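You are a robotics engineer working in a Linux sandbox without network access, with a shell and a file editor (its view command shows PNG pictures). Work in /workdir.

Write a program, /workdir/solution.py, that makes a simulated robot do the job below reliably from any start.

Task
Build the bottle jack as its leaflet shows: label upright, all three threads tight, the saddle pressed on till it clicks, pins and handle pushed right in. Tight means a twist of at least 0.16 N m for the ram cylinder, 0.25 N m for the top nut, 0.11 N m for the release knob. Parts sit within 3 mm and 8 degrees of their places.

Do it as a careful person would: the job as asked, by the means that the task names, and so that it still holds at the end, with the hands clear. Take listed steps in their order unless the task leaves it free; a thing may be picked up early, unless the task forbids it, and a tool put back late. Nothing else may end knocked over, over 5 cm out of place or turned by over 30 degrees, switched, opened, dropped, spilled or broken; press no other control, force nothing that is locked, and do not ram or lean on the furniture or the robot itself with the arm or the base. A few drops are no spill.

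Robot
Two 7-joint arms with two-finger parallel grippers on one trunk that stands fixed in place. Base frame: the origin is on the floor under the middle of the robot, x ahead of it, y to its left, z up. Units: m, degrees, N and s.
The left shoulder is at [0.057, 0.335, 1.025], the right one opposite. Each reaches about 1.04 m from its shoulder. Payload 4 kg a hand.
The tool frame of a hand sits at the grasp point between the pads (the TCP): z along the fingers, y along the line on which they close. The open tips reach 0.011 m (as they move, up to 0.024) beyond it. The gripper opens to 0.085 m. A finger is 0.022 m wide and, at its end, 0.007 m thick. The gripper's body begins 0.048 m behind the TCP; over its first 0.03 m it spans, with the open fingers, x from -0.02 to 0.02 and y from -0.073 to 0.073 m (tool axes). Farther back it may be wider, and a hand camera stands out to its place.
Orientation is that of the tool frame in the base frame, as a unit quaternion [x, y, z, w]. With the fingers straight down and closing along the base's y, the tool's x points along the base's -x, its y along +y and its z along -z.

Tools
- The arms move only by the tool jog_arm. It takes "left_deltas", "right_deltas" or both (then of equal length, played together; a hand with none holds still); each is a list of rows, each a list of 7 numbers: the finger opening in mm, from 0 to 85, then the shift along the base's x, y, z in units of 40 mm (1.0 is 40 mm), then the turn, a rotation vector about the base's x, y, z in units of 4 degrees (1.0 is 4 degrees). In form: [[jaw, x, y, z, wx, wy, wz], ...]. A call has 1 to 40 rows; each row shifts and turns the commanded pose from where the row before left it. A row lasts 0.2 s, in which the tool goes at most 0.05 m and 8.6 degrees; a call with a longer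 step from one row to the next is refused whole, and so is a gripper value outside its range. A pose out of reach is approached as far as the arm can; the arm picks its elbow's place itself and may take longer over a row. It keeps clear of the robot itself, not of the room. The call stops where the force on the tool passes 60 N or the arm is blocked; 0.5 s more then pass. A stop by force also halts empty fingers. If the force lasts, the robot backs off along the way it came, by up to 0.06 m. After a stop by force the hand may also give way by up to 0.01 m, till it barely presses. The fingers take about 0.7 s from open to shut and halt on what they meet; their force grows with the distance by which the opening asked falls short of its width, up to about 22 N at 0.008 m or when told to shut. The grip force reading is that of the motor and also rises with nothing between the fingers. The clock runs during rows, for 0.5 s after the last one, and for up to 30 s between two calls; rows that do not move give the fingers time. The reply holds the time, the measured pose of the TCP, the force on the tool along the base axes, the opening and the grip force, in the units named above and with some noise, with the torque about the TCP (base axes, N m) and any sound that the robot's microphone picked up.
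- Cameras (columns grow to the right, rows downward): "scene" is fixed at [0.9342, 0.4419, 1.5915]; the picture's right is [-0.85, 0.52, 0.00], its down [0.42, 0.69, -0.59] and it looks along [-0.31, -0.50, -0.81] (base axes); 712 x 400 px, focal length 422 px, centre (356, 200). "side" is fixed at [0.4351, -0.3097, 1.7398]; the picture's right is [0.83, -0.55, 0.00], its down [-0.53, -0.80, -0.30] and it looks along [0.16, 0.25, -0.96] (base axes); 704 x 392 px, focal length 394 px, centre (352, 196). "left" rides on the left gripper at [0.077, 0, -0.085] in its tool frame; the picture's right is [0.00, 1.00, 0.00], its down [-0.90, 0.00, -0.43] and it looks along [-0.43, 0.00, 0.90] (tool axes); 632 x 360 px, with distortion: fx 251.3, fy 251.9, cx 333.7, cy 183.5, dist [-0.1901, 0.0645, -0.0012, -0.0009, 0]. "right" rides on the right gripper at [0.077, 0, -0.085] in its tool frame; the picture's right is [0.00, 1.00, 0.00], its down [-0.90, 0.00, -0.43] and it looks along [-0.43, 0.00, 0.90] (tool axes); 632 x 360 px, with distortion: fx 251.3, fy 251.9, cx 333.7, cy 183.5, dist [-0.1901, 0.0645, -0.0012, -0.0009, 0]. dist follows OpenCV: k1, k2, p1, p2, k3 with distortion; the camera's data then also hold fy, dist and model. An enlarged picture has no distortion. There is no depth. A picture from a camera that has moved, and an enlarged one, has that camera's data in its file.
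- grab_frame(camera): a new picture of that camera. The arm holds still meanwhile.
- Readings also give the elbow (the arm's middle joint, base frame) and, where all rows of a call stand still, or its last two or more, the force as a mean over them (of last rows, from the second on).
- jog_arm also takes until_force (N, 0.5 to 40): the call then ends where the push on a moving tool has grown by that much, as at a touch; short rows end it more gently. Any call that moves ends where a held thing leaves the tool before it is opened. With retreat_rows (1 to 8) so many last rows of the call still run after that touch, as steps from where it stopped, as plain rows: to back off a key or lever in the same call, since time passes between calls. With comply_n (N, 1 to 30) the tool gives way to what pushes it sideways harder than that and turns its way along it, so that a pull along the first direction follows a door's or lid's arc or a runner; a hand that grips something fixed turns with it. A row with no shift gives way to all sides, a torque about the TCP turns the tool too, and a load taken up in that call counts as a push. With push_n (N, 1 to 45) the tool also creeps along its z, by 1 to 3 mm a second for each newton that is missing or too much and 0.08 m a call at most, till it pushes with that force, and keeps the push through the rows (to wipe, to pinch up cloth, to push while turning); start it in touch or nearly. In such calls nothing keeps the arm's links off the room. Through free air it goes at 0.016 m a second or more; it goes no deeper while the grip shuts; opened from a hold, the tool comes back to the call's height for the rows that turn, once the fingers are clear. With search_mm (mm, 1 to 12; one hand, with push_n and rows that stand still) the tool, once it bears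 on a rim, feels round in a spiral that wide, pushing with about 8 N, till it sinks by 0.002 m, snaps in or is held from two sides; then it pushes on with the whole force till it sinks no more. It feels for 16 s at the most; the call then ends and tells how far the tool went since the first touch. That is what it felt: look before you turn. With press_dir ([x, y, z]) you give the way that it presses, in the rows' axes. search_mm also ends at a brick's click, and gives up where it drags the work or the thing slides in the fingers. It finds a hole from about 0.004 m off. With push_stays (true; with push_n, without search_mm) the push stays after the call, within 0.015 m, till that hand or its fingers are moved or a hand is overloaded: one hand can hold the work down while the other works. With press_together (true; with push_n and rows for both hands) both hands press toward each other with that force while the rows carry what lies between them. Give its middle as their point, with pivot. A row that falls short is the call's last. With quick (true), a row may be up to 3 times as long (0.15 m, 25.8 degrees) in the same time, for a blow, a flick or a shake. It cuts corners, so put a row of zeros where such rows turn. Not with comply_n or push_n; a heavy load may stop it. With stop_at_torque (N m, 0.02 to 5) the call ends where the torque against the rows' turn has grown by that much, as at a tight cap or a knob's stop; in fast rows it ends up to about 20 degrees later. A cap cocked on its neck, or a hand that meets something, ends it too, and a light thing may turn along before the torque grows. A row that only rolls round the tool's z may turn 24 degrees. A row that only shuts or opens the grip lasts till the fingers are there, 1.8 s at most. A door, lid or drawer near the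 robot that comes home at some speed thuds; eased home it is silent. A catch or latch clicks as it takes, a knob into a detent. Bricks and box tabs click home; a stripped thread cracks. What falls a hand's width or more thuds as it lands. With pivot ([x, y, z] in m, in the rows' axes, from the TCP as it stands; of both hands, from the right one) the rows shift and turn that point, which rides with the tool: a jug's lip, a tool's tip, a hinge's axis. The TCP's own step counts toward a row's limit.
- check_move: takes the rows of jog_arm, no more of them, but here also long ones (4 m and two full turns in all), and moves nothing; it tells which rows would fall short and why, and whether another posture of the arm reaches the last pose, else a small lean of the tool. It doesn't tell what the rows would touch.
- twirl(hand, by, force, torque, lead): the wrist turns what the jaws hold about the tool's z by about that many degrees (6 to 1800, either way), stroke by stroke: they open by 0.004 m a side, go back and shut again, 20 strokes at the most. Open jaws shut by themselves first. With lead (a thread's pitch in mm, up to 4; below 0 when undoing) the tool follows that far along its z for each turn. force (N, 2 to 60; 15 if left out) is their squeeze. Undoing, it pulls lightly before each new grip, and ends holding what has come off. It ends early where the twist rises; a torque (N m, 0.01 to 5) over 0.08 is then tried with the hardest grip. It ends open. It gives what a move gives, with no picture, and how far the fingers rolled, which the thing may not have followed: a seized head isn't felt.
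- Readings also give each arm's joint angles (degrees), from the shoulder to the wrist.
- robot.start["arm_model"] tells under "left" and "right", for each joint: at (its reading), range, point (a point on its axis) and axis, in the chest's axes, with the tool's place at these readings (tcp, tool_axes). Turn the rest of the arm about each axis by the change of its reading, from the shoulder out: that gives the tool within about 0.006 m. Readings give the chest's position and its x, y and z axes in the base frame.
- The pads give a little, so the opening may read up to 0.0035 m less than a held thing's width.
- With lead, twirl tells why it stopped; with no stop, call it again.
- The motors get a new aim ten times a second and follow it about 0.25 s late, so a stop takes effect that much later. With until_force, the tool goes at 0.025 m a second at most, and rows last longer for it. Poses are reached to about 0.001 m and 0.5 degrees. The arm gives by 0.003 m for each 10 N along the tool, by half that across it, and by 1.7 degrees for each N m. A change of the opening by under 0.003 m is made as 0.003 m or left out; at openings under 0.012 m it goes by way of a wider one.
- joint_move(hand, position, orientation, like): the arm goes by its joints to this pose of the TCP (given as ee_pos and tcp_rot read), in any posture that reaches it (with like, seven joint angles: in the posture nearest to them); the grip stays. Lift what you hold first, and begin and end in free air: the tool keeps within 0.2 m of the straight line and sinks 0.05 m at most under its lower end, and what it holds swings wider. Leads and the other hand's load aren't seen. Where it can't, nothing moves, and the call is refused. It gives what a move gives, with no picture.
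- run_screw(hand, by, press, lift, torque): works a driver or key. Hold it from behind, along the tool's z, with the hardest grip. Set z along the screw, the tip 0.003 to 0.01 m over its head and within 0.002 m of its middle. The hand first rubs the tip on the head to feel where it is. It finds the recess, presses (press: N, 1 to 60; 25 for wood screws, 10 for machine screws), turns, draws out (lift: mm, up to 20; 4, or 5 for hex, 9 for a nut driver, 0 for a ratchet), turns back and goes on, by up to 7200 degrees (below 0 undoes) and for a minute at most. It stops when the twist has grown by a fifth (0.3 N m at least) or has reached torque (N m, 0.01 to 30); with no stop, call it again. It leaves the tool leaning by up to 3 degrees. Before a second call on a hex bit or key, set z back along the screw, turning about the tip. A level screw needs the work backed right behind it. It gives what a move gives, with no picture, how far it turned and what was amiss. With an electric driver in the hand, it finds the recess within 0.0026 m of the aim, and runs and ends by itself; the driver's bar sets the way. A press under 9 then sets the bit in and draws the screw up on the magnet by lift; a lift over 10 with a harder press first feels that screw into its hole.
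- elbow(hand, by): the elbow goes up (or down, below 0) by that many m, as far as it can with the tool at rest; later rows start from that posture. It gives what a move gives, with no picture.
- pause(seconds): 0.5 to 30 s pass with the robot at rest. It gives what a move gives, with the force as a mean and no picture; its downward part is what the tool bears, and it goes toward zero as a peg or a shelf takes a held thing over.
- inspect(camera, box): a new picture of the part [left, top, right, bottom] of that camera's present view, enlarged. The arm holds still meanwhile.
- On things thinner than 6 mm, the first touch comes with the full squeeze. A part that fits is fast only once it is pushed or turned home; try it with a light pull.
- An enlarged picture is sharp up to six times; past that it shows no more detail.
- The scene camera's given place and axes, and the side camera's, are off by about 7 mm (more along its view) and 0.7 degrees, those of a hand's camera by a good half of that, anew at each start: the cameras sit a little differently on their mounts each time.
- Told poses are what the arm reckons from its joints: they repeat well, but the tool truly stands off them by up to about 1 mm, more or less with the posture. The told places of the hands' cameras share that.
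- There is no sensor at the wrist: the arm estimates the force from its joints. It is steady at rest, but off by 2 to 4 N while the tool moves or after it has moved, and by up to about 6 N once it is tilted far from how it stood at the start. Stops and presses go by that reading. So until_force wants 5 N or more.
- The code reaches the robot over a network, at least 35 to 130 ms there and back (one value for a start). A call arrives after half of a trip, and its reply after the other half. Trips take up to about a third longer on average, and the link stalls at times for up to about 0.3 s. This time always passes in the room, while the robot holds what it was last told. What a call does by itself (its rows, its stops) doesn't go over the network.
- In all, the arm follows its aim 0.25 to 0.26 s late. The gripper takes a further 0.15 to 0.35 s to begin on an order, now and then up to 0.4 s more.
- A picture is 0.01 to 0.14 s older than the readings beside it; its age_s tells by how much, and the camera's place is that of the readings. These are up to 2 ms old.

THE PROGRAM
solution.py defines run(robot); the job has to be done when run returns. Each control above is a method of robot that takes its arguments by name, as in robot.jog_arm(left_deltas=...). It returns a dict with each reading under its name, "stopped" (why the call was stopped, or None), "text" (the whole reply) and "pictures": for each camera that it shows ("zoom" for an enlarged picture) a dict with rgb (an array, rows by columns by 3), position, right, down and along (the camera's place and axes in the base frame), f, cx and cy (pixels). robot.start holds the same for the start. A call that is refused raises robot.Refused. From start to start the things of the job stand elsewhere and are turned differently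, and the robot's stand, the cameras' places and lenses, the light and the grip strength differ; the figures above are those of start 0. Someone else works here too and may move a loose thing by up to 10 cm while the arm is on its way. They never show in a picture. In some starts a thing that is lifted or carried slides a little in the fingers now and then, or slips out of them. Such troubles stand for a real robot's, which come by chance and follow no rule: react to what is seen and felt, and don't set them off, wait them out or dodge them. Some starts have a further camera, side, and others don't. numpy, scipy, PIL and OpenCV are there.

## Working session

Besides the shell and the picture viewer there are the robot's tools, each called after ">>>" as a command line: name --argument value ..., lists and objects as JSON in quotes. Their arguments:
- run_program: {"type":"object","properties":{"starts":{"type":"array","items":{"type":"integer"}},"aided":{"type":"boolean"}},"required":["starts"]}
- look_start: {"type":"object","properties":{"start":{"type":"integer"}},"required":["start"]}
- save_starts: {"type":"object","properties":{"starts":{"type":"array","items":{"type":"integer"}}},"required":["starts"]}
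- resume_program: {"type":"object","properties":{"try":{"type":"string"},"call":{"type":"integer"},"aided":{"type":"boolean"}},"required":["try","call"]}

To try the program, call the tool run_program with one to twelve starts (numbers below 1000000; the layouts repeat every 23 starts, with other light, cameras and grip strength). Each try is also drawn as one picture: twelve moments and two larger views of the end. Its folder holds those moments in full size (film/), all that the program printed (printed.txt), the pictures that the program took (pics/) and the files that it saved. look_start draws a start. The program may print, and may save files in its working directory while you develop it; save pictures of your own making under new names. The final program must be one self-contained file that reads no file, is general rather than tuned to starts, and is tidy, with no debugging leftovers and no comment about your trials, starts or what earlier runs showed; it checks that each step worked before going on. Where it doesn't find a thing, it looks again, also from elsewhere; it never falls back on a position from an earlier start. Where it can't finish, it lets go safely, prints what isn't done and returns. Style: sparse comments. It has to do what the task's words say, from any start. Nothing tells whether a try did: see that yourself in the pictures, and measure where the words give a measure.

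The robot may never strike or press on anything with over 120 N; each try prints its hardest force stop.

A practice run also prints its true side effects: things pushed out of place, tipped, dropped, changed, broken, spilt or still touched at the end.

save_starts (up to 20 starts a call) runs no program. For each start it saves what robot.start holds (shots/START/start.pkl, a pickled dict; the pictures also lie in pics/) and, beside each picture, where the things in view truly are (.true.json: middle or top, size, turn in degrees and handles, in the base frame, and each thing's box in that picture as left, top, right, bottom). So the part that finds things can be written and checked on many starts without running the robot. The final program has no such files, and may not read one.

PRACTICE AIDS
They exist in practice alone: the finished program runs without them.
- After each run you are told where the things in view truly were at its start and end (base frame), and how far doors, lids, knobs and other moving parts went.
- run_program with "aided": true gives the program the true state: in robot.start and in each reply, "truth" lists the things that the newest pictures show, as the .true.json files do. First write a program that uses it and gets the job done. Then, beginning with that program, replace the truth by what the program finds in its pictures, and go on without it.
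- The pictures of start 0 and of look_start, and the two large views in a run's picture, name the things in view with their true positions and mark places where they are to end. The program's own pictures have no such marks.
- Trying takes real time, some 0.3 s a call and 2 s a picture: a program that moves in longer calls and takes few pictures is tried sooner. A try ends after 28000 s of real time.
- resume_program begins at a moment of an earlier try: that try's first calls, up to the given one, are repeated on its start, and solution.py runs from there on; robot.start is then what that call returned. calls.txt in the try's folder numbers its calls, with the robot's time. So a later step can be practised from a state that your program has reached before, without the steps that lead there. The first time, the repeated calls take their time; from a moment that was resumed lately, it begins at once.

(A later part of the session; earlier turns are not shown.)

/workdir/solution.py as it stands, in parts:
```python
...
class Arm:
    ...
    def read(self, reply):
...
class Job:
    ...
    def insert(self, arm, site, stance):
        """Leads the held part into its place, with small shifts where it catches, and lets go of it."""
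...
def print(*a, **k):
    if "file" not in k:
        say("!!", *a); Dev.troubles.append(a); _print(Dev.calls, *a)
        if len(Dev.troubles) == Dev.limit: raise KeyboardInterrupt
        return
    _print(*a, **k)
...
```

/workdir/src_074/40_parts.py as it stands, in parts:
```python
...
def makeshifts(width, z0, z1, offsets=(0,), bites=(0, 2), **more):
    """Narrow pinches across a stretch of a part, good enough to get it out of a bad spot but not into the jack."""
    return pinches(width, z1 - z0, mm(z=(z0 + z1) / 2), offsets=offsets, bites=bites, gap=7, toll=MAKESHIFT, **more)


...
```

```bash
cd /workdir && cat src/40_parts.py
```

```text
# ---------------------------------------------------------------- the parts, their places and the ways to hold them

TABLE = 0.74
ROUND = range(0, 360, 15)
TILTS = range(-165, 181, 15)
MAKESHIFT = 3
STEEL = (GREY, BLACK)
SHINY = (*STEEL, TAN, YELLOW)
Hold = namedtuple("Hold", "T width gap spot cost dip", defaults=(EYE,))


def pinches(width, length, F, spins=(0,), offsets=(0,), bites=(3, 6, 10), sides=(-5, 0, 5), tilts=TILTS, gap=12, toll=0):
    """Ways to pinch a strip along F's z axis; the fingertips go past the aim by bite, tilted about the closing axis."""
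    tip, found = tip_reach(width), []
    strip = np.outer(np.linspace(-0.5, 0.5, 61) * length * MM, Z)
    for spin, offset, bite, side, tilt in product(spins, offsets, bites, sides, tilts):
        T = mm(z=offset) @ turn(Z, spin) @ turn(Y, 180 - tilt) @ mm(side, 0, bite - tip)
        x, _, z = apply(inv(T), strip).T / MM
        on = (abs(x) < 9) & (z < tip - 1) & (z > tip - 36)
        if on.mean() * length > 3.5:
            found.append(Hold(F @ T, width, gap, apply(F, strip[on].mean(0)), toll + 5 / (on.mean() * length) + abs(side) / 20))
    return found


def makeshifts(width, z0, z1, offsets=(0,), bites=(0, 2), **more):
    """Narrow pinches across a stretch of a part, good enough to get it out of a bad spot but not into the jack."""
    return pinches(width, z1 - z0, mm(z=(z0 + z1) / 2), offsets=offsets, bites=bites, gap=7, toll=MAKESHIFT, **more)


def endways(z0, z1, radius=0):
    """Such pinches between two faces of a round part, that far off its axis."""
    across = mm(0, -radius, (z0 + z1) / 2) @ turn(X, 90)
    return pinches(z1 - z0, 8, across, bites=(1, 3), tilts=(0,), gap=7, toll=MAKESHIFT)


def wall_pinches(radius):
    """Ways to take a ring's wall between the corners of the pads, which dip on to what it lies on.
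    On a pedestal they close at a slant, so that one corner gets in between the ring and the spigot."""
    holds = []
    for slant, tilt, side in product((0, 30, 35), (25, 35, 45), (1, -1)):
        wall = mm(0, side * radius, 2) @ turn(X, -side * slant) @ mm(z=1)
        tool = turn(Y, 180 + tilt) @ mm(11, 0, -tip_reach(4))
        dip = inv(tool) @ mm(0, side * slant / 30, -4.5) @ tool
        holds.append(Hold(wall @ tool, 4, 9, pos(wall), 0.5 * (slant == 30), dip))
    return holds


def pokes(top, tilts, opening):
    """Ways to set the fingertips on the trailing end of a part: flat if they are open, else with their front edge."""
    return [Hold(mm(z=top) @ turn(Y, 180 - tilt) @ mm(0 if opening else -11 * np.sign(tilt), 0, -tip_reach(opening)),
                 opening, 0, Z * top * MM, 0) for tilt in tilts]


def twists(width, tips, gap=10):
    return [Hold(mm(z=tips + tip_reach(width)) @ turn(Y, 180), width, gap, Z * tips * MM, 0)]


def suits(shape, hold):
    """Whether the part keeps out of the fingers' way and off the rest of the hand."""
    points = apply(inv(hold.T), shape.hull)
    x, y, z = points.T / MM
    beside = abs(y) - hold.width / 2
    in_way = (abs(x) < 12) & (beside > 0.9) & (beside < hold.gap / 2 + 7.5) & (z < tip_reach(hold.width))
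    at_palm = (abs(x) < 32) & (z < -46)
    return not (in_way | at_palm).any() and clearance(points, gripper(round(hold.width))[1], 2 * MM).min() > 0.6 * MM


class Grips:
    """A set of holds, each of which may be taken at any of these spins about the part's z axis."""

    def __init__(self, holds, spins=ROUND):
        self.holds = holds
        self.tools = np.array([turn(Z, a) for a in spins])[:, None] @ np.array([hold.T for hold in holds])
        self.spots = np.array([apply(turn(Z, a), [hold.spot for hold in holds]) for a in spins])
        self.costs = np.array([hold.cost for hold in holds])
        self.fit_for_jack = self.costs < MAKESHIFT
        self.corners = np.array([hand_corners(round(hold.width)) for hold in holds])

    def shun(self, failed):
        """Makes a hold that failed, and those like it, dearer."""
        gaps = np.array([apart(hold.T, failed.T) for hold in self.holds])
        self.costs = self.costs + np.exp(-((gaps / (6 * MM, 20)) ** 2).sum(1))


class Thing:
    """Something on the bench. Its rests are the ways that it can lie, each with the span of yaws that look different.
    A fit has to score more than bar to tell it from its empty seat."""
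    soft = False

    def __init__(self, name, shape, rests, tints=STEEL, seat=None, bar=0.36):
        self.name, self.shape, self.tints, self.seat, self.bar = name, shape, tints, seat, bar
        self.rests = [(self.grounded(R), span) for R, span in rests]
        self.skin, self.T, self.fitted, self.askew, self.last, self.misses = shape.hull, None, False, False, None, []

    def grounded(self, R):
        x, y, _ = apply(R, self.shape.centre)
        return shift(-x, -y, -apply(R, self.shape.hull)[:, 2].min()) @ R

    def tinge(self, share):
        """What a score is worth where that share of the thing shows its colours; gleaming brass shows little."""
        return np.minimum(0.3 + share * (2.5 if self.shape is PIN else 1), 1)

    def discount(self, T):
        """What a score at T is worth after the times that the thing was sought there in vain."""
        return 0.8 ** sum(norm(miss - apply(T, self.shape.centre)) < 10 * MM for miss in self.misses)

    def vanish(self, T=None):
        """Notes that the thing is gone, and from where if it left the hand or the jack at T."""
        if T is not None or self.last is None:
            self.last = apply(self.T if T is None else T, self.shape.centre)
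        self.T, self.fitted, self.askew = None, False, False

    @property
    def centre(self):
        return apply(self.T, self.shape.centre)

    @property
    def solids(self):
        return [] if self.T is None else self.shape.placed(self.T)


class Part(Thing):
    """A part of the jack. It goes down its z axis to goal, a pose on the base, and meets the part named into
    entry mm before that. It is let go at one of shorts mm before it, comes to rest drop mm before it and may sag."""

    def __init__(self, name, shape, rests, holds, goal, entry, shorts=(0,), into="base", spins=ROUND, clear=0,
                 drop=0, sag=EYE, play=1.2, middle=None, overhang=25, soft=False, **known):
        super().__init__(name, shape, rests, **known)
        self.holds, self.spins, self.goal, self.into, self.soft = holds, spins, goal, into, soft
        self.entry, self.clear, self.shorts, self.overhang = entry, max(entry, clear), shorts, overhang
        self.drop, self.sag, self.play = drop, sag, play
        self.middle = shape.centre if middle is None else np.array(middle) * MM
        self.either_end, self.offered = shape is CYLINDER, False
        if soft:
            self.skin = circle(shape.solids[0].size[:2].mean(), 3.5 * MM, 60)

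    @cached_property
    def grips(self):
        return Grips([hold for hold in self.holds() if self.soft or suits(self.shape, hold)], self.spins)

    @cached_property
    def leans(self):
        """Ways to lie propped on something, up to 45 degrees off a rest."""
        period = {NUT: 60, PLUNGER: 180, LEVER: 360}.get(self.shape, 0)
        step = np.clip(np.degrees(13 * MM / self.shape.radius), 7, 15)
        tilts = [t for t in np.arange(0, 181, step) if any(abs(t - angle(T[:3, 2], Z)) < 46 for T, _ in self.rests)]
        return [(self.grounded(turn(Y, tilt) @ turn(Z, spin)), 360 if tilt % 180 else period) for tilt in tilts
                for spin in np.linspace(0, period, int(period * np.sin(np.radians(tilt)) / step) + 1, endpoint=False)]

    def reversed(self):
        return self.T @ turn(Y, 180, self.shape.centre)


def tipped(*degrees):
    return [(turn(Y, d), 360 if d % 180 else 0) for d in degrees]


def pin(name, seat, y):
    return Part(name, PIN, tipped(84.5, 180),
                lambda: pinches(16, 9, mm(z=35), offsets=(0, 3, 6), bites=(4, 6, 9), gap=9)
                + makeshifts(10, 1, 29, (-17, -13, -9, -3, 3), (2.5,), sides=(0,)) + endways(0, 40),
                mm(20.5, y, 85) @ turn(Y, -90), 30, (7, 12), drop=12, middle=(0, 0, 24), tints=(YELLOW,), bar=0.48,
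                seat=("pump board", mm(-63, seat, 34.6) @ turn(Y, -90)))


def catalogue():
    """The boards, the base and the parts in the order of the leaflet."""
    flat, wood = [(EYE, 360)], (TAN, YELLOW, RED)
    lever_rests = flat + [(R, 360) for R in (turn(Y, 90), turn(Y, -90), turn(Y, 180), turn(X, 90), turn(X, -90))]
    return [
        Thing("seal board", SEAL_BOARD, flat, wood),
        Thing("pump board", PUMP_BOARD, flat, wood),
        Thing("base", BASE, flat, (RED,)),
        Part("release knob", KNOB, tipped(0, 62, 90, 180),
             lambda: pinches(25, 10, mm(z=21.5)) + makeshifts(8, 2, 12) + endways(0, 27) + endways(16, 27, 8.6),
             mm(-43, -44, 17.5), 8, (3,), clear=10.5, drop=3, middle=(0, 0, 20), seat=("pump board", mm(98, 4, 6.5))),
        Part("O-ring", O_RING, tipped(0), lambda: wall_pinches(26),
             mm(z=19.8) @ turn(Z, 7.5), 20, (16,), soft=True, tints=(BLACK,), bar=0.42, seat=("seal board", mm(-91, -45, 27))),
        Part("ram cylinder", CYLINDER, tipped(90, 0),
             lambda: pinches(31.8, 112, mm(z=59), offsets=(0, 12, 24, 48), bites=(6, 10, 18), sides=(0,))
             + makeshifts(31.8, 3, 115, (-24, 0, 24), (2.5,), sides=(0,)),
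             mm(z=16), 14, (4.5,), drop=4.5, overhang=18, seat=("seal board", mm(91, -46, 6))),
        Part("oil tank", TANK, tipped(0, 90, 180),
             lambda: pinches(55.6, 98, mm(z=50), ROUND, (0, 25, 42), (10,), (0,), range(-135, 136, 15), gap=16),
             mm(z=23), 8, spins=(0,), clear=111, tints=(RED, YELLOW, TAN), seat=("seal board", mm(88, 42, 18))),
        Part("ram", RAM, tipped(0, 90, 180),
             lambda: pinches(24, 146, mm(z=74.5), offsets=(-62, 0, 15, 52, 62), bites=(5, 10), sides=(0,))
             + makeshifts(24, 2, 147, (-20, 0, 20), (2.5,), sides=(0,)),
             mm(z=16), 118, (0, 45), "ram cylinder", overhang=15, tints=SHINY, seat=("seal board", mm(8, 52, 6))),
        Part("top nut", NUT, [(EYE, 60), (turn(Y, 180), 0), *tipped(90)],
             lambda: pinches(44, 13, mm(z=19.5)) + pinches(56.4, 10, mm(z=6), (0, 15, 30, 45), toll=0.4),
             mm(z=123), 42, (4,), "ram", range(0, 360, 60), drop=4, seat=("seal board", mm(2, -40, 18) @ turn(Z, 30))),
        Part("wiper ring", WIPER, tipped(0), lambda: wall_pinches(14.6),
             mm(z=144.9), 20, (19, 21), "ram", soft=True, tints=(BLUE,), bar=0.42, seat=("seal board", mm(-79, 52, 27))),
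        Part("saddle", SADDLE, tipped(0, 40, 90, 180),
             lambda: pinches(36, 9, mm(z=15), bites=(1.5, 3, 6)) + makeshifts(11.6, 0, 10) + endways(0, 20) + endways(10, 20, 11),
             mm(z=155), 10, (1,), "ram", drop=1, middle=(0, 0, 14), seat=("pump board", mm(99, 66, 8))),
        Part("plunger", PLUNGER, [(EYE, 180), (turn(Y, 180), 180), (turn(Y, 90), 360), (turn(X, 87), 360)],
             lambda: pinches(12, 22, mm(z=68), (90,), (0, 4)) + pinches(20, 20, mm(z=67.5), (0,), (0, 4), toll=0.5)
             + makeshifts(14, 1, 57, (-26, -14, 0, 14), (2.5,), sides=(0,), spins=(0, 90)),
             mm(0, -84, 16), 40, (0, 22), spins=(0, 180), middle=(0, 0, 46), tints=SHINY,
             seat=("pump board", mm(38, 65, 6))),
        Part("lever", LEVER, lever_rests,
             lambda: pinches(19, 56, mm(0, -15, 14) @ ALONG_Y, (90, 270), (-19, -9, 4, 18), (4, 8), (0,))
             + pinches(25.4, 56, mm(0, -15, 12.7) @ ALONG_Y, (0, 180), (-19, -9, 4, 18), (4,), (0,), toll=0.5)
             + pinches(22, 36, mm(0, -62, 13.5) @ ALONG_Y, range(0, 360, 30), (6,), (2.5,), (0,), gap=7, toll=MAKESHIFT),
             mm(0, -54, 74), 22, (0,), "plunger", (0,), play=0.7, middle=(0, -27, 14), seat=("pump board", mm(-24.5, 65, 18))),
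        pin("post pin", 62, -54),
        pin("plunger pin", 4, -84),
        Part("handle", HANDLE, tipped(89),
             lambda: pinches(15.6, 113, mm(z=58), offsets=(7, 22, 34, 44), bites=(5, 8), sides=(0,), tilts=range(-135, 136, 15))
             + makeshifts(15.6, 1, 114, (-10, 20), (2.5,), sides=(0,)) + makeshifts(19.6, 118, 188, (-22, -10), (2.5,), sides=(0,)),
             mm(0, -98.7, 87.5) @ turn(X, 90), 37.4, into="lever", sag=mm(y=-0.5) @ turn(X, 5), overhang=35, tints=(RED, *STEEL),
             seat=("pump board", mm(-95, -64.5, 37.9) @ ALONG_X))]


# Seen from the base: the leaflet on its easel, the things at the far end of the bench and the walls.
EASEL = block(0, 150, -310, 115, -20, 300, mm(205) @ turn(Y, 22))
FRONT = -265
ROOM = [EASEL, *(tube(0, radius, -10, 26, mm(x, 432)) for x, radius in ((-140, 50), (-40, 31), (60, 27))),
        block(FRONT, 430, 500, 700, -10, 300), block(430, 600, -700, 700, -700, 1500),
        block(-700, 600, -700, -544, -700, 1500)]
```

```bash
cd /workdir && cat src/[0-8]*.py > solution.py && cp solution.py final_074.py && awk 'length > 130 {print FILENAME": "FNR": "length}' solution.py; python -m pyflakes solution.py 2>&1 | head; python - <<'E'
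import ast,re,collections
s=open('solution.py').read(); t=ast.parse(s)
names=collections.Counter(re.findall(r"[A-Za-z_]\w*",s))
defs=set()
for n in ast.walk(t):
    if isinstance(n,(ast.FunctionDef,ast.ClassDef)): defs.add(n.name)
    if isinstance(n,ast.Assign):
        for x in n.targets:
            for y in ast.walk(x):
                if isinstance(y,ast.Name): defs.add(y.id)
                if isinstance(y,ast.Attribute): defs.add(y.attr)
    if isinstance(n,(ast.Import,ast.ImportFrom)):
        for a in n.names: defs.add((a.asname or a.name))
print([d for d in defs if names[d]<2])
print(len(s.splitlines()), re.findall(r"open\(|pickle|truth|#.*",s))
E
head -30 solution.py
```

```text
solution.py: 1199: 132
python3.13: No module named pyflakes
[]
2254 ['# ---------------------------------------------------------------- geometry', '# ---------------------------------------------------------------- the gripper', '# ---------------------------------------------------------------- the things, each with its leading end at z = 0', '# ---------------------------------------------------------------- pictures', '# ---------------------------------------------------------------- the arms', '# ---------------------------------------------------------------- the parts, their places and the ways to hold them', '# Seen from the base: the leaflet on its easel, the things at the far end of the bench and the walls.', '# ---------------------------------------------------------------- finding things', '# ---------------------------------------------------------------- planning', '# ---------------------------------------------------------------- the job', '# ---- getting about', '# ---- carrying', '# ---- working on a part that is in', '# ---- the whole']
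"""Builds the bottle jack with two arms, finding and checking every part by fitting its edges in pictures."""
import re
from collections import namedtuple
from contextlib import suppress
from functools import cached_property, lru_cache
from itertools import islice, product

import cv2
import numpy as np
from scipy.linalg import block_diag
from scipy.spatial.transform import Rotation

MM = 0.001
X, Y, Z = np.eye(3)


# ---------------------------------------------------------------- geometry

def unit(v):
    v = np.asarray(v, float)
    return v / np.maximum(np.linalg.norm(v, axis=-1, keepdims=True), 1e-12)


def norm(v):
    return float(np.linalg.norm(v))


def wrap(degrees, period=360):
    return (degrees + period / 2) % period - period / 2
```

```bash
cd /workdir && sed -n 1199p solution.py && python - <<'E'
import sys
sys.path.insert(0,'tools'); from ed import *
sub('40_parts.py', """             + makeshifts(15.6, 1, 114, (-10, 20), (2.5,), sides=(0,)) + makeshifts(19.6, 118, 188, (-22, -10), (2.5,), sides=(0,)),
""", """             + makeshifts(15.6, 1, 114, (-10, 20), (2.5,), sides=(0,))
             + makeshifts(19.6, 118, 188, (-22, -10), (2.5,), sides=(0,)),
""")
E
cat src/[0-8]*.py > solution.py && cp solution.py final_074.py && awk 'length > 130 {print FILENAME": "FNR": "length}' solution.py; python -c "import solution"
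```

```text
             + makeshifts(15.6, 1, 114, (-10, 20), (2.5,), sides=(0,)) + makeshifts(19.6, 118, 188, (-22, -10), (2.5,), sides=(0,)),
```

>>> run_program --starts '[112,113,114,115,116,117,118,119,120,121,122,123]'

```text
start 112: the program ran to its end; ended at 1426 s after 663 calls; force stops 0; side effects: none; picture: runs/075_start112/film.png
truly, at the start (base frame, m): tank o-ring middle [0.523, 0.206, 0.769], turned -103.0 degrees; oil tank middle [0.718, 0.25, 0.808], turned -103.0 degrees; jack ram middle [0.643, 0.278, 0.82], turned -103.0 degrees; wiper ring middle [0.556, 0.296, 0.769], turned -103.0 degrees; pump plunger middle [0.705, -0.239, 0.786], turned -92.0 degrees; pump lever middle [0.642, -0.271, 0.771], turned -92.0 degrees; clevis pin middle [0.583, -0.238, 0.775], turned -92.0 degrees; clevis pin middle [0.581, -0.296, 0.775], turned -92.0 degrees; jack handle middle [0.662, -0.368, 0.778], turned -2.0 degrees; ram cylinder middle [0.54, 0.002, 0.756], turned -61.0 degrees; top nut middle [0.463, 0.05, 0.753], turned -38.0 degrees; jack saddle middle [0.779, -0.098, 0.75], turned 96.0 degrees; release knob middle [0.605, -0.091, 0.753], turned -94.0 degrees; jack parts board middle [0.623, 0.229, 0.755], turned -103.0 degrees; jack parts board middle [0.664, -0.304, 0.759], turned -92.0 degrees; o-ring carton middle [0.559, 0.426, 0.75], turned -4.0 degrees
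truly, at the end (base frame, m): tank o-ring middle [0.678, -0.04, 0.761], turned 132.0 degrees; oil tank middle [0.677, -0.039, 0.813], turned -88.0 degrees; jack ram middle [0.678, -0.04, 0.83], turned 9.0 degrees; wiper ring middle [0.678, -0.04, 0.887], turned 155.0 degrees; pump plunger middle [0.683, -0.124, 0.796], turned -86.0 degrees; pump lever middle [0.684, -0.128, 0.826], turned -86.0 degrees; clevis pin middle [0.681, -0.094, 0.826], turned -86.0 degrees; clevis pin middle [0.684, -0.124, 0.824], turned -86.0 degrees; jack handle middle [0.691, -0.233, 0.819], turned -86.0 degrees; ram cylinder middle [0.677, -0.04, 0.815], turned -177.0 degrees; top nut middle [0.677, -0.04, 0.876], turned -47.0 degrees; jack saddle middle [0.678, -0.04, 0.905], turned 130.0 degrees; release knob middle [0.637, -0.087, 0.771], turned -75.0 degrees
truly, parts that move: seal kit box left front ear turns from 90 (shut) to 0 (open) degrees: -0 at the start, -0 to -0 on the way, -0 at the end; seal kit box left side turns from 90 (shut) to 0 (open) degrees: 0 at the start, 0 to 0 on the way, 0 at the end; seal kit box front wall turns from 90 (shut) to 0 (open) degrees: -0 at the start, -0 to -0 on the way, -0 at the end; seal kit box inner wall turns from 90 (shut) to 0 (open) degrees: -0 at the start, -0 to -0 on the way, -0 at the end

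start 113: the program ran to its end; ended at 1509 s after 728 calls; force stops 0; side effects: none; picture: runs/075_start113/film.png
truly, at the start (base frame, m): tank o-ring middle [0.508, 0.092, 0.769], turned -102.0 degrees; oil tank middle [0.531, 0.286, 0.79], turned 112.0 degrees; jack ram middle [0.625, 0.167, 0.82], turned -102.0 degrees; wiper ring middle [0.539, 0.183, 0.769], turned -102.0 degrees; pump plunger middle [0.569, -0.248, 0.786], turned -100.0 degrees; pump lever middle [0.502, -0.271, 0.771], turned -100.0 degrees; clevis pin middle [0.448, -0.231, 0.775], turned -100.0 degrees; clevis pin middle [0.439, -0.289, 0.775], turned -100.0 degrees; jack handle middle [0.509, -0.37, 0.778], turned -10.0 degrees; ram cylinder middle [0.712, -0.09, 0.756], turned 73.0 degrees; top nut middle [0.409, 0.008, 0.753], turned -37.0 degrees; jack saddle middle [0.711, -0.216, 0.75], turned -52.0 degrees; release knob middle [0.733, -0.152, 0.753], turned -114.0 degrees; jack parts board middle [0.607, 0.118, 0.755], turned -102.0 degrees; jack parts board middle [0.52, -0.307, 0.759], turned -100.0 degrees; paste tin middle [0.559, 0.376, 0.749], turned -90.0 degrees
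truly, at the end (base frame, m): tank o-ring middle [0.599, -0.056, 0.761], turned 128.0 degrees; oil tank middle [0.6, -0.056, 0.813], turned -90.0 degrees; jack ram middle [0.599, -0.056, 0.83], turned -139.0 degrees; wiper ring middle [0.599, -0.056, 0.887], turned -148.0 degrees; pump plunger middle [0.599, -0.141, 0.796], turned -89.0 degrees; pump lever middle [0.6, -0.145, 0.826], turned -89.0 degrees; clevis pin middle [0.6, -0.11, 0.826], turned -89.0 degrees; clevis pin middle [0.6, -0.141, 0.824], turned -89.0 degrees; jack handle middle [0.601, -0.251, 0.819], turned -89.0 degrees; ram cylinder middle [0.599, -0.056, 0.815], turned -178.0 degrees; top nut middle [0.599, -0.056, 0.876], turned -104.0 degrees; jack saddle middle [0.599, -0.056, 0.905], turned 34.0 degrees; release knob middle [0.556, -0.1, 0.771], turned -65.0 degrees; seal kit box left front ear middle [0.437, 0.537, 0.741], turned to -0.0 degrees (shut 90.0, open 0.0); o-ring carton middle [0.459, 0.376, 0.75], turned -4.0 degrees; jack parts board middle [0.52, -0.307, 0.759], turned -100.0 degrees
truly, parts that move: seal kit box left front ear turns from 90 (shut) to 0 (open) degrees: -0 at the start, -0 to -0 on the way, -0 at the end; seal kit box inner wall turns from 90 (shut) to 0 (open) degrees: -0 at the start, -0 to -0 on the way, -0 at the end; seal kit box front wall turns from 90 (shut) to 0 (open) degrees: -0 at the start, -0 to -0 on the way, -0 at the end; seal kit box left side turns from 90 (shut) to 0 (open) degrees: 0 at the start, 0 to 0 on the way, 0 at the end; seal kit box right front ear turns from 90 (shut) to 0 (open) degrees: -0 at the start, -0 to -0 on the way, -0 at the end

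start 114: the program ran to its end; ended at 1340 s after 636 calls; force stops 0; side effects: none; picture: runs/075_start114/film.png
truly, at the start (base frame, m): tank o-ring middle [0.569, 0.127, 0.769], turned -74.0 degrees; oil tank middle [0.824, 0.01, 0.79], turned -78.0 degrees; jack ram middle [0.639, 0.247, 0.82], turned -74.0 degrees; wiper ring middle [0.555, 0.221, 0.769], turned -74.0 degrees; pump plunger middle [0.664, -0.225, 0.786], turned -95.0 degrees; pump lever middle [0.599, -0.253, 0.771], turned -95.0 degrees; clevis pin middle [0.542, -0.218, 0.775], turned -95.0 degrees; clevis pin middle [0.538, -0.276, 0.775], turned -95.0 degrees; jack handle middle [0.615, -0.351, 0.778], turned -5.0 degrees; ram cylinder middle [0.747, 0.174, 0.805], turned -74.0 degrees; top nut middle [0.49, -0.1, 0.753], turned -95.0 degrees; jack saddle middle [0.822, -0.075, 0.75], turned 13.0 degrees; release knob middle [0.8, -0.246, 0.753], turned -74.0 degrees; jack parts board middle [0.62, -0.287, 0.759], turned -95.0 degrees; jack parts board middle [0.646, 0.195, 0.755], turned -74.0 degrees; o-ring carton middle [0.559, 0.426, 0.75], turned -4.0 degrees
truly, at the end (base frame, m): tank o-ring middle [0.667, -0.02, 0.761], turned -91.0 degrees; oil tank middle [0.666, -0.021, 0.813], turned -85.0 degrees; jack ram middle [0.667, -0.021, 0.83], turned -97.0 degrees; wiper ring middle [0.667, -0.021, 0.887], turned -174.0 degrees; pump plunger middle [0.676, -0.104, 0.796], turned -83.0 degrees; pump lever middle [0.677, -0.108, 0.826], turned -83.0 degrees; clevis pin middle [0.672, -0.074, 0.826], turned -83.0 degrees; clevis pin middle [0.676, -0.104, 0.824], turned -83.0 degrees; jack handle middle [0.69, -0.214, 0.818], turned -83.0 degrees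; ram cylinder middle [0.667, -0.021, 0.815], turned -69.0 degrees; top nut middle [0.667, -0.021, 0.876], turned 137.0 degrees; jack saddle middle [0.667, -0.021, 0.905], turned 65.0 degrees; release knob middle [0.629, -0.069, 0.771], turned -141.0 degrees
truly, parts that move: seal kit box left front ear turns from 90 (shut) to 0 (open) degrees: -0 at the start, -0 to -0 on the way, -0 at the end; seal kit box inner wall turns from 90 (shut) to 0 (open) degrees: -0 at the start, -0 to -0 on the way, -0 at the end; seal kit box left side turns from 90 (shut) to 0 (open) degrees: 0 at the start, 0 to 0 on the way, 0 at the end

start 115: the program ran to its end; ended at 1568 s after 744 calls; force stops 0; side effects: none; picture: runs/075_start115/film.png
truly, at the start (base frame, m): tank o-ring middle [0.633, 0.124, 0.769], turned -89.0 degrees; oil tank middle [0.703, 0.334, 0.79], turned 72.0 degrees; jack ram middle [0.731, 0.223, 0.82], turned -89.0 degrees; wiper ring middle [0.643, 0.219, 0.769], turned -89.0 degrees; pump plunger middle [0.639, -0.215, 0.786], turned -71.0 degrees; pump lever middle [0.58, -0.02, 0.753], turned 108.0 degrees; clevis pin middle [0.525, -0.258, 0.775], turned -71.0 degrees; clevis pin middle [0.544, -0.313, 0.775], turned -71.0 degrees; jack handle middle [0.645, -0.351, 0.778], turned 19.0 degrees; ram cylinder middle [0.503, 0.049, 0.756], turned -70.0 degrees; top nut middle [0.725, 0.131, 0.771], turned -89.0 degrees; jack saddle middle [0.696, -0.196, 0.758], turned -71.0 degrees; release knob middle [0.859, -0.004, 0.753], turned -24.0 degrees; jack parts board middle [0.624, -0.29, 0.759], turned -71.0 degrees; jack base middle [0.689, -0.04, 0.788], turned -90.0 degrees; jack parts board middle [0.724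, 0.171, 0.755], turned -89.0 degrees
truly, at the end (base frame, m): tank o-ring middle [0.675, -0.032, 0.761], turned -155.0 degrees; oil tank middle [0.673, -0.032, 0.813], turned -86.0 degrees; jack ram middle [0.674, -0.032, 0.83], turned -74.0 degrees; wiper ring middle [0.675, -0.032, 0.887], turned 154.0 degrees; pump plunger middle [0.679, -0.116, 0.796], turned -87.0 degrees; pump lever middle [0.679, -0.121, 0.826], turned -87.0 degrees; clevis pin middle [0.677, -0.086, 0.826], turned -87.0 degrees; clevis pin middle [0.679, -0.116, 0.824], turned -87.0 degrees; jack handle middle [0.685, -0.226, 0.82], turned -87.0 degrees; ram cylinder middle [0.674, -0.032, 0.815], turned 167.0 degrees; top nut middle [0.674, -0.032, 0.876], turned -167.0 degrees; jack saddle middle [0.674, -0.032, 0.905], turned 122.0 degrees; release knob middle [0.633, -0.078, 0.771], turned -7.0 degrees
truly, parts that move: seal kit box left front ear turns from 90 (shut) to 0 (open) degrees: -0 at the start, -0 to -0 on the way, -0 at the end; seal kit box left side turns from 90 (shut) to 0 (open) degrees: 0 at the start, 0 to 0 on the way, 0 at the end; seal kit box inner wall turns from 90 (shut) to 0 (open) degrees: -0 at the start, -0 to -0 on the way, -0 at the end; seal kit box front wall turns from 90 (shut) to 0 (open) degrees: -0 at the start, -0 to -0 on the way, -0 at the end
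lever: the lever is not where it was seen

start 116: the program ran to its end; ended at 1551 s after 707 calls; force stops 0; side effects: none; picture: runs/075_start116/film.png
truly, at the start (base frame, m): tank o-ring middle [0.482, 0.096, 0.769], turned -90.0 degrees; oil tank middle [0.69, -0.12, 0.79], turned -2.0 degrees; jack ram middle [0.582, 0.193, 0.82], turned -90.0 degrees; wiper ring middle [0.494, 0.191, 0.769], turned -90.0 degrees; pump plunger middle [0.629, -0.276, 0.786], turned -83.0 degrees; pump lever middle [0.416, -0.133, 0.753], turned 113.0 degrees; clevis pin middle [0.509, -0.296, 0.775], turned -83.0 degrees; clevis pin middle [0.516, -0.353, 0.775], turned -83.0 degrees; jack handle middle [0.608, -0.411, 0.778], turned 7.0 degrees; ram cylinder middle [0.672, -0.017, 0.756], turned -56.0 degrees; top nut middle [0.558, 0.287, 0.753], turned 10.0 degrees; jack saddle middle [0.688, -0.269, 0.758], turned -83.0 degrees; release knob middle [0.672, -0.192, 0.753], turned -62.0 degrees; jack parts board middle [0.6, -0.347, 0.759], turned -83.0 degrees; jack base middle [0.589, -0.09, 0.788], turned -90.0 degrees; jack parts board middle [0.574, 0.141, 0.755], turned -90.0 degrees
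truly, at the end (base frame, m): tank o-ring middle [0.598, -0.056, 0.761], turned 171.0 degrees; oil tank middle [0.598, -0.056, 0.813], turned -91.0 degrees; jack ram middle [0.598, -0.056, 0.83], turned -55.0 degrees; wiper ring middle [0.598, -0.056, 0.887], turned -133.0 degrees; pump plunger middle [0.598, -0.14, 0.796], turned -89.0 degrees; pump lever middle [0.598, -0.144, 0.826], turned -89.0 degrees; clevis pin middle [0.598, -0.11, 0.826], turned -89.0 degrees; clevis pin middle [0.598, -0.14, 0.824], turned -89.0 degrees; jack handle middle [0.601, -0.249, 0.819], turned -89.0 degrees; ram cylinder middle [0.598, -0.056, 0.815], turned 151.0 degrees; top nut middle [0.598, -0.056, 0.876], turned -172.0 degrees; jack saddle middle [0.598, -0.056, 0.905], turned -134.0 degrees; release knob middle [0.555, -0.1, 0.771], turned -165.0 degrees; seal kit box left front ear middle [0.437, 0.537, 0.741], turned to -0.0 degrees (shut 90.0, open 0.0); o-ring carton middle [0.459, 0.376, 0.75], turned -4.0 degrees; seal kit box left side middle [0.437, 0.644, 0.741], turned to 0.0 degrees (shut 90.0, open 0.0)
truly, parts that move: seal kit box left front ear turns from 90 (shut) to 0 (open) degrees: -0 at the start, -0 to -0 on the way, -0 at the end; seal kit box left side turns from 90 (shut) to 0 (open) degrees: 0 at the start, 0 to 0 on the way, 0 at the end; seal kit box inner wall turns from 90 (shut) to 0 (open) degrees: -0 at the start, -0 to -0 on the way, -0 at the end; seal kit box right front ear turns from 90 (shut) to 0 (open) degrees: -0 at the start, -0 to -0 on the way, -0 at the end; seal kit box right side turns from 90 (shut) to 0 (open) degrees: 0 at the start, 0 to 0 on the way, 0 at the end

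start 117: the program ran to its end; ended at 1443 s after 681 calls; force stops 0; side effects: none; picture: runs/075_start117/film.png
truly, at the start (base frame, m): tank o-ring middle [0.417, 0.22, 0.769], turned -90.0 degrees; oil tank middle [0.597, 0.308, 0.808], turned -90.0 degrees; jack ram middle [0.516, 0.317, 0.82], turned -90.0 degrees; wiper ring middle [0.429, 0.315, 0.769], turned -90.0 degrees; pump plunger middle [0.538, -0.188, 0.786], turned -80.0 degrees; pump lever middle [0.377, -0.037, 0.753], turned 77.0 degrees; clevis pin middle [0.419, -0.213, 0.775], turned -80.0 degrees; clevis pin middle [0.429, -0.27, 0.775], turned -80.0 degrees; jack handle middle [0.523, -0.323, 0.778], turned 10.0 degrees; ram cylinder middle [0.465, 0.106, 0.756], turned 10.0 degrees; top nut middle [0.457, -0.068, 0.753], turned 98.0 degrees; jack saddle middle [0.699, -0.195, 0.75], turned -156.0 degrees; release knob middle [0.714, -0.123, 0.753], turned -145.0 degrees; jack parts board middle [0.509, 0.265, 0.755], turned -90.0 degrees; paste tin middle [0.559, 0.476, 0.749], turned -90.0 degrees; o-ring carton middle [0.459, 0.476, 0.75], turned -4.0 degrees
truly, at the end (base frame, m): tank o-ring middle [0.598, 0.043, 0.761], turned 53.0 degrees; oil tank middle [0.599, 0.044, 0.813], turned -88.0 degrees; jack ram middle [0.599, 0.043, 0.83], turned -45.0 degrees; wiper ring middle [0.599, 0.043, 0.887], turned -169.0 degrees; pump plunger middle [0.599, -0.041, 0.796], turned -89.0 degrees; pump lever middle [0.599, -0.045, 0.826], turned -89.0 degrees; clevis pin middle [0.6, -0.041, 0.824], turned -89.0 degrees; jack handle middle [0.601, -0.151, 0.819], turned -89.0 degrees; ram cylinder middle [0.599, 0.043, 0.815], turned 90.0 degrees;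 top nut middle [0.599, 0.043, 0.876], turned 129.0 degrees; jack saddle middle [0.599, 0.043, 0.905], turned 129.0 degrees; release knob middle [0.556, 0.0, 0.771], turned 50.0 degrees; o-ring carton middle [0.459, 0.476, 0.75], turned -4.0 degrees; jack parts board middle [0.512, -0.26, 0.759], turned -80.0 degrees; seal kit box left front ear middle [0.437, 0.637, 0.741], turned to -0.0 degrees (shut 90.0, open 0.0)
truly, parts that move: seal kit box left front ear turns from 90 (shut) to 0 (open) degrees: -0 at the start, -0 to -0 on the way, -0 at the end

start 118: the program ran to its end; ended at 1525 s after 697 calls; force stops 0; side effects: none; picture: runs/075_start118/film.png
truly, at the start (base frame, m): tank o-ring middle [0.512, 0.177, 0.769], turned -86.0 degrees; oil tank middle [0.625, 0.386, 0.79], turned -123.0 degrees; jack ram middle [0.605, 0.281, 0.82], turned -86.0 degrees; wiper ring middle [0.518, 0.273, 0.769], turned -86.0 degrees; pump plunger middle [0.615, -0.169, 0.786], turned -104.0 degrees; pump lever middle [0.705, 0.038, 0.753], turned -56.0 degrees; clevis pin middle [0.496, -0.143, 0.775], turned -104.0 degrees; clevis pin middle [0.482, -0.2, 0.775], turned -104.0 degrees; jack handle middle [0.547, -0.286, 0.778], turned -14.0 degrees; ram cylinder middle [0.437, 0.054, 0.756], turned -136.0 degrees; top nut middle [0.604, 0.188, 0.771], turned -86.0 degrees; jack saddle middle [0.71, -0.056, 0.75], turned 171.0 degrees; release knob middle [0.426, -0.056, 0.753], turned 135.0 degrees; jack parts board middle [0.563, -0.224, 0.759], turned -104.0 degrees; jack base middle [0.589, 0.01, 0.788], turned -90.0 degrees; jack parts board middle [0.601, 0.228, 0.755], turned -86.0 degrees
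truly, at the end (base frame, m): tank o-ring middle [0.6, 0.044, 0.761], turned 155.0 degrees; oil tank middle [0.599, 0.044, 0.813], turned -91.0 degrees; jack ram middle [0.6, 0.044, 0.83], turned -121.0 degrees; wiper ring middle [0.6, 0.044, 0.887], turned 165.0 degrees; pump plunger middle [0.598, -0.04, 0.796], turned -91.0 degrees; pump lever middle [0.599, -0.045, 0.826], turned -90.0 degrees; clevis pin middle [0.599, -0.01, 0.826], turned -90.0 degrees; clevis pin middle [0.599, -0.04, 0.824], turned -90.0 degrees; jack handle middle [0.597, -0.15, 0.819], turned -91.0 degrees; ram cylinder middle [0.599, 0.044, 0.815], turned 167.0 degrees; top nut middle [0.599, 0.044, 0.876], turned -170.0 degrees; jack saddle middle [0.6, 0.044, 0.905], turned 110.0 degrees; release knob middle [0.556, 0.001, 0.771], turned 72.0 degrees; o-ring carton middle [0.459, 0.476, 0.75], turned -4.0 degrees; seal kit box left front ear middle [0.437, 0.637, 0.741], turned to -0.0 degrees (shut 90.0, open 0.0)
truly, parts that move: seal kit box left front ear turns from 90 (shut) to 0 (open) degrees: -0 at the start, -0 to -0 on the way, -0 at the end; seal kit box inner wall turns from 90 (shut) to 0 (open) degrees: -0 at the start, -0 to -0 on the way, -0 at the end

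start 119: the program ran to its end; ended at 1576 s after 752 calls; force stops 0; side effects: none; picture: runs/075_start119/film.png
truly, at the start (base frame, m): tank o-ring middle [0.453, 0.137, 0.769], turned -78.0 degrees; oil tank middle [0.712, 0.039, 0.79], turned 175.0 degrees; jack ram middle [0.53, 0.253, 0.82], turned -78.0 degrees; wiper ring middle [0.444, 0.232, 0.769], turned -78.0 degrees; pump plunger middle [0.646, -0.254, 0.786], turned -96.0 degrees; pump lever middle [0.581, -0.282, 0.771], turned -96.0 degrees; clevis pin middle [0.524, -0.246, 0.775], turned -96.0 degrees; clevis pin middle [0.519, -0.304, 0.775], turned -96.0 degrees; jack handle middle [0.595, -0.38, 0.778], turned -6.0 degrees; ram cylinder middle [0.404, -0.051, 0.756], turned -177.0 degrees; top nut middle [0.4, 0.038, 0.753], turned -19.0 degrees; jack saddle middle [0.705, -0.261, 0.758], turned -96.0 degrees; release knob middle [0.685, -0.128, 0.753], turned 163.0 degrees; jack parts board middle [0.533, 0.2, 0.755], turned -78.0 degrees; jack base middle [0.589, -0.04, 0.788], turned -90.0 degrees; jack parts board middle [0.601, -0.316, 0.759], turned -96.0 degrees
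truly, at the end (base frame, m): tank o-ring middle [0.6, -0.006, 0.761], turned 171.0 degrees; oil tank middle [0.599, -0.006, 0.813], turned -92.0 degrees; jack ram middle [0.599, -0.006, 0.83], turned 58.0 degrees; wiper ring middle [0.599, -0.006, 0.887], turned 163.0 degrees; pump plunger middle [0.598, -0.09, 0.796], turned -91.0 degrees; pump lever middle [0.598, -0.094, 0.826], turned -90.0 degrees; clevis pin middle [0.599, -0.06, 0.826], turned -91.0 degrees; clevis pin middle [0.598, -0.09, 0.824], turned -90.0 degrees; jack handle middle [0.598, -0.2, 0.819], turned -90.0 degrees; ram cylinder middle [0.599, -0.006, 0.815], turned 118.0 degrees; top nut middle [0.599, -0.006, 0.876], turned 177.0 degrees; jack saddle middle [0.599, -0.006, 0.905], turned -91.0 degrees; release knob middle [0.555, -0.049, 0.771], turned -98.0 degrees; o-ring carton middle [0.459, 0.426, 0.75], turned -4.0 degrees; seal kit box left front ear middle [0.437, 0.587, 0.741], turned to -0.0 degrees (shut 90.0, open 0.0)
truly, parts that move: seal kit box left front ear turns from 90 (shut) to 0 (open) degrees: -0 at the start, -0 to -0 on the way, -0 at the end; seal kit box front wall turns from 90 (shut) to 0 (open) degrees: -0 at the start, -0 to -0 on the way, -0 at the end; seal kit box left side turns from 90 (shut) to 0 (open) degrees: 0 at the start, 0 to 0 on the way, 0 at the end; seal kit box right front ear turns from 90 (shut) to 0 (open) degrees: -0 at the start, -0 to -0 on the way, -0 at the end; seal kit box inner wall turns from 90 (shut) to 0 (open) degrees: -0 at the start, -0 to -0 on the way, -0 at the end; seal kit box wall top turns from 90 (shut) to 0 (open) degrees: -0 at the start, -0 to -0 on the way, -0 at the end
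release knob: the release knob is not where it was seen

start 120: the program ran to its end; ended at 1664 s after 810 calls; force stops 0; side effects: none; picture: runs/075_start120/film.png
truly, at the start (base frame, m): tank o-ring middle [0.546, 0.048, 0.769], turned -80.0 degrees; oil tank middle [0.708, 0.285, 0.79], turned 152.0 degrees; jack ram middle [0.628, 0.161, 0.82], turned -80.0 degrees; wiper ring middle [0.542, 0.144, 0.769], turned -80.0 degrees; pump plunger middle [0.677, -0.296, 0.786], turned -83.0 degrees; pump lever middle [0.619, -0.338, 0.771], turned -83.0 degrees; clevis pin middle [0.557, -0.316, 0.775], turned -83.0 degrees; clevis pin middle [0.564, -0.373, 0.775], turned -83.0 degrees; jack handle middle [0.655, -0.431, 0.778], turned 7.0 degrees; ram cylinder middle [0.565, 0.265, 0.756], turned 164.0 degrees; top nut middle [0.636, 0.069, 0.771], turned -80.0 degrees; jack saddle middle [0.79, -0.141, 0.75], turned 49.0 degrees; release knob middle [0.539, -0.143, 0.753], turned -26.0 degrees; jack base middle [0.689, -0.09, 0.788], turned -90.0 degrees; jack parts board middle [0.647, -0.367, 0.759], turned -83.0 degrees; jack parts board middle [0.629, 0.108, 0.755], turned -80.0 degrees
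truly, at the end (base frame, m): tank o-ring middle [0.686, -0.059, 0.761], turned 175.0 degrees; oil tank middle [0.687, -0.059, 0.813], turned -88.0 degrees; jack ram middle [0.686, -0.058, 0.83], turned 171.0 degrees; wiper ring middle [0.686, -0.058, 0.887], turned -115.0 degrees; pump plunger middle [0.691, -0.142, 0.796], turned -86.0 degrees; pump lever middle [0.692, -0.147, 0.826], turned -86.0 degrees; clevis pin middle [0.69, -0.112, 0.826], turned -86.0 degrees; clevis pin middle [0.692, -0.142, 0.824], turned -86.0 degrees; jack handle middle [0.7, -0.252, 0.819], turned -86.0 degrees; ram cylinder middle [0.686, -0.058, 0.815], turned 168.0 degrees; top nut middle [0.686, -0.058, 0.876], turned -158.0 degrees; jack saddle middle [0.686, -0.058, 0.905], turned 98.0 degrees; release knob middle [0.646, -0.105, 0.771], turned 115.0 degrees
truly, parts that move: seal kit box left front ear turns from 90 (shut) to 0 (open) degrees: -0 at the start, -0 to -0 on the way, -0 at the end; seal kit box inner wall turns from 90 (shut) to 0 (open) degrees: -0 at the start, -0 to -0 on the way, -0 at the end

start 121: the program ran to its end; ended at 1527 s after 687 calls; force stops 0; side effects: none; picture: runs/075_start121/film.png
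truly, at the start (base frame, m): tank o-ring middle [0.541, 0.2, 0.769], turned -100.0 degrees; oil tank middle [0.854, 0.278, 0.79], turned -95.0 degrees; jack ram middle [0.657, 0.277, 0.82], turned -100.0 degrees; wiper ring middle [0.57, 0.291, 0.769], turned -100.0 degrees; pump plunger middle [0.702, -0.12, 0.786], turned -91.0 degrees; pump lever middle [0.639, -0.154, 0.771], turned -91.0 degrees; clevis pin middle [0.58, -0.123, 0.775], turned -91.0 degrees; clevis pin middle [0.579, -0.181, 0.775], turned -91.0 degrees; jack handle middle [0.662, -0.25, 0.778], turned -1.0 degrees; ram cylinder middle [0.577, 0.006, 0.756], turned 58.0 degrees; top nut middle [0.478, -0.049, 0.753], turned -98.0 degrees; jack saddle middle [0.808, -0.019, 0.75], turned -83.0 degrees; release knob middle [0.761, -0.183, 0.76], turned -91.0 degrees; jack parts board middle [0.64, 0.227, 0.755], turned -100.0 degrees; o-ring carton middle [0.559, 0.476, 0.75], turned -4.0 degrees; paste tin middle [0.659, 0.476, 0.749], turned -90.0 degrees
truly, at the end (base frame, m): tank o-ring middle [0.69, 0.066, 0.761], turned 145.0 degrees; oil tank middle [0.691, 0.067, 0.813], turned -92.0 degrees; jack ram middle [0.69, 0.066, 0.83], turned 4.0 degrees; wiper ring middle [0.69, 0.066, 0.887], turned -131.0 degrees; pump plunger middle [0.692, -0.018, 0.796], turned -87.0 degrees; pump lever middle [0.693, -0.022, 0.826], turned -87.0 degrees; clevis pin middle [0.691, 0.012, 0.826], turned -88.0 degrees; clevis pin middle [0.693, -0.018, 0.824], turned -87.0 degrees; jack handle middle [0.698, -0.127, 0.82], turned -87.0 degrees; ram cylinder middle [0.69, 0.066, 0.815], turned 109.0 degrees; top nut middle [0.69, 0.066, 0.876], turned -49.0 degrees; jack saddle middle [0.69, 0.066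, 0.905], turned -156.0 degrees; release knob middle [0.648, 0.021, 0.771], turned -78.0 degrees
truly, parts that move: seal kit box left front ear turns from 90 (shut) to 0 (open) degrees: -0 at the start, -0 to -0 on the way, -0 at the end; seal kit box inner wall turns from 90 (shut) to 0 (open) degrees: -0 at the start, -0 to -0 on the way, -0 at the end

start 122: the program ran to its end; ended at 1670 s after 813 calls; force stops 0; side effects: none; picture: runs/075_start122/film.png
truly, at the start (base frame, m): tank o-ring middle [0.592, 0.184, 0.769], turned -118.0 degrees; oil tank middle [0.791, 0.175, 0.808], turned -118.0 degrees; jack ram middle [0.726, 0.222, 0.82], turned -118.0 degrees; wiper ring middle [0.647, 0.262, 0.769], turned -118.0 degrees; pump plunger middle [0.717, -0.27, 0.786], turned -81.0 degrees; pump lever middle [0.662, -0.314, 0.771], turned -81.0 degrees; clevis pin middle [0.598, -0.293, 0.775], turned -81.0 degrees; clevis pin middle [0.607, -0.351, 0.775], turned -81.0 degrees; jack handle middle [0.701, -0.405, 0.778], turned 9.0 degrees; ram cylinder middle [0.581, -0.12, 0.756], turned -129.0 degrees; top nut middle [0.581, -0.042, 0.753], turned -103.0 degrees; jack saddle middle [0.777, -0.261, 0.758], turned -81.0 degrees; release knob middle [0.787, -0.322, 0.76], turned -81.0 degrees; jack parts board middle [0.694, 0.18, 0.755], turned -118.0 degrees; o-ring carton middle [0.559, 0.376, 0.75], turned -4.0 degrees; jack parts board middle [0.69, -0.341, 0.759], turned -81.0 degrees
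truly, at the end (base frame, m): tank o-ring middle [0.698, -0.094, 0.761], turned 118.0 degrees; oil tank middle [0.698, -0.094, 0.813], turned -88.0 degrees; jack ram middle [0.698, -0.094, 0.83], turned -171.0 degrees; wiper ring middle [0.698, -0.094, 0.887], turned 136.0 degrees; pump plunger middle [0.701, -0.177, 0.796], turned -86.0 degrees; pump lever middle [0.701, -0.182, 0.826], turned -87.0 degrees; clevis pin middle [0.7, -0.147, 0.826], turned -87.0 degrees; clevis pin middle [0.702, -0.177, 0.824], turned -87.0 degrees; jack handle middle [0.707, -0.287, 0.819], turned -87.0 degrees; ram cylinder middle [0.698, -0.093, 0.815], turned -91.0 degrees; top nut middle [0.698, -0.093, 0.876], turned -108.0 degrees; jack saddle middle [0.698, -0.094, 0.905], turned -73.0 degrees; release knob middle [0.657, -0.139, 0.771], turned -115.0 degrees
truly, parts that move: seal kit box left front ear turns from 90 (shut) to 0 (open) degrees: -0 at the start, -0 to -0 on the way, -0 at the end; seal kit box inner wall turns from 90 (shut) to 0 (open) degrees: -0 at the start, -0 to -0 on the way, -0 at the end
handle: no hand can get at the handle

start 123: the program ran to its end; ended at 1854 s after 896 calls; force stops 0; side effects: none; picture: runs/075_start123/film.png
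truly, at the start (base frame, m): tank o-ring middle [0.465, 0.191, 0.769], turned -96.0 degrees; oil tank middle [0.696, -0.006, 0.79], turned -179.0 degrees; jack ram middle [0.575, 0.276, 0.82], turned -96.0 degrees; wiper ring middle [0.487, 0.284, 0.769], turned -96.0 degrees; pump plunger middle [0.6, -0.177, 0.786], turned -88.0 degrees; pump lever middle [0.407, -0.05, 0.753], turned -65.0 degrees; clevis pin middle [0.479, -0.185, 0.775], turned -88.0 degrees; clevis pin middle [0.481, -0.243, 0.775], turned -88.0 degrees; jack handle middle [0.566, -0.309, 0.778], turned 2.0 degrees; ram cylinder middle [0.647, 0.382, 0.756], turned -12.0 degrees; top nut middle [0.557, 0.185, 0.771], turned -96.0 degrees; jack saddle middle [0.623, -0.107, 0.75], turned -88.0 degrees; release knob middle [0.68, -0.077, 0.753], turned -46.0 degrees; jack parts board middle [0.564, -0.244, 0.759], turned -88.0 degrees; jack base middle [0.589, 0.01, 0.788], turned -90.0 degrees; jack parts board middle [0.561, 0.225, 0.755], turned -96.0 degrees
truly, at the end (base frame, m): tank o-ring middle [0.6, 0.044, 0.761], turned 142.0 degrees; oil tank middle [0.598, 0.044, 0.813], turned -90.0 degrees; jack ram middle [0.6, 0.044, 0.83], turned 0.0 degrees; wiper ring middle [0.6, 0.045, 0.887], turned 149.0 degrees; pump plunger middle [0.599, -0.04, 0.796], turned -90.0 degrees; pump lever middle [0.6, -0.044, 0.826], turned -89.0 degrees; clevis pin middle [0.6, -0.01, 0.826], turned -89.0 degrees; clevis pin middle [0.6, -0.04, 0.824], turned -89.0 degrees; jack handle middle [0.601, -0.15, 0.819], turned -89.0 degrees; ram cylinder middle [0.599, 0.044, 0.815], turned 131.0 degrees; top nut middle [0.599, 0.044, 0.876], turned -169.0 degrees; jack saddle middle [0.6, 0.044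, 0.905], turned 63.0 degrees; release knob middle [0.556, 0.0, 0.771], turned -109.0 degrees; o-ring carton middle [0.459, 0.476, 0.75], turned -4.0 degrees; seal kit box left front ear middle [0.437, 0.637, 0.741], turned to -0.0 degrees (shut 90.0, open 0.0)
truly, parts that move: seal kit box left front ear turns from 90 (shut) to 0 (open) degrees: -0 at the start, -0 to -0 on the way, -0 at the end; seal kit box inner wall turns from 90 (shut) to 0 (open) degrees: -0 at the start, -0 to -0 on the way, -0 at the end
ram cylinder: the ram cylinder is no longer in the fingers
top nut: the top nut is no longer in the fingers
post pin: the post pin is no longer in the fingers
```

```bash
cd /workdir && ls runs/075_start117 runs/075_start117/film && cat runs/075_start117/printed.txt | cut -c1-300 | head; tail -5 runs/075_start117/calls.txt | cut -c1-200; ls runs/075_start117/pics | tail -30
```

```text
runs/075_start117:
calls.txt
film
film.png
pics
printed.txt
solution.py

runs/075_start117/film:
00_0s.png
01_63s.png
02_100s.png
03_145s.png
04_208s.png
05_293s.png
06_464s.png
07_676s.png
08_942s.png
09_1109s.png
10_1295s.png
11_1443s.png
677 1431.3 s joint_move
678 1434.2 s joint_move
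679 1437.1 s joint_move
680 1439.9 s joint_move
681 1442.8 s joint_move
673_zoom.json
673_zoom.png
674_zoom.json
674_zoom.png
678_zoom.json
678_zoom.png
684_zoom.json
684_zoom.png
685_zoom.json
685_zoom.png
692_zoom.json
692_zoom.png
707_zoom.json
707_zoom.png
709_zoom.json
709_zoom.png
710_zoom.json
710_zoom.png
711_zoom.json
711_zoom.png
715_zoom.json
715_zoom.png
716_zoom.json
716_zoom.png
721_zoom.json
721_zoom.png
729_zoom.json
729_zoom.png
730_zoom.json
730_zoom.png
```

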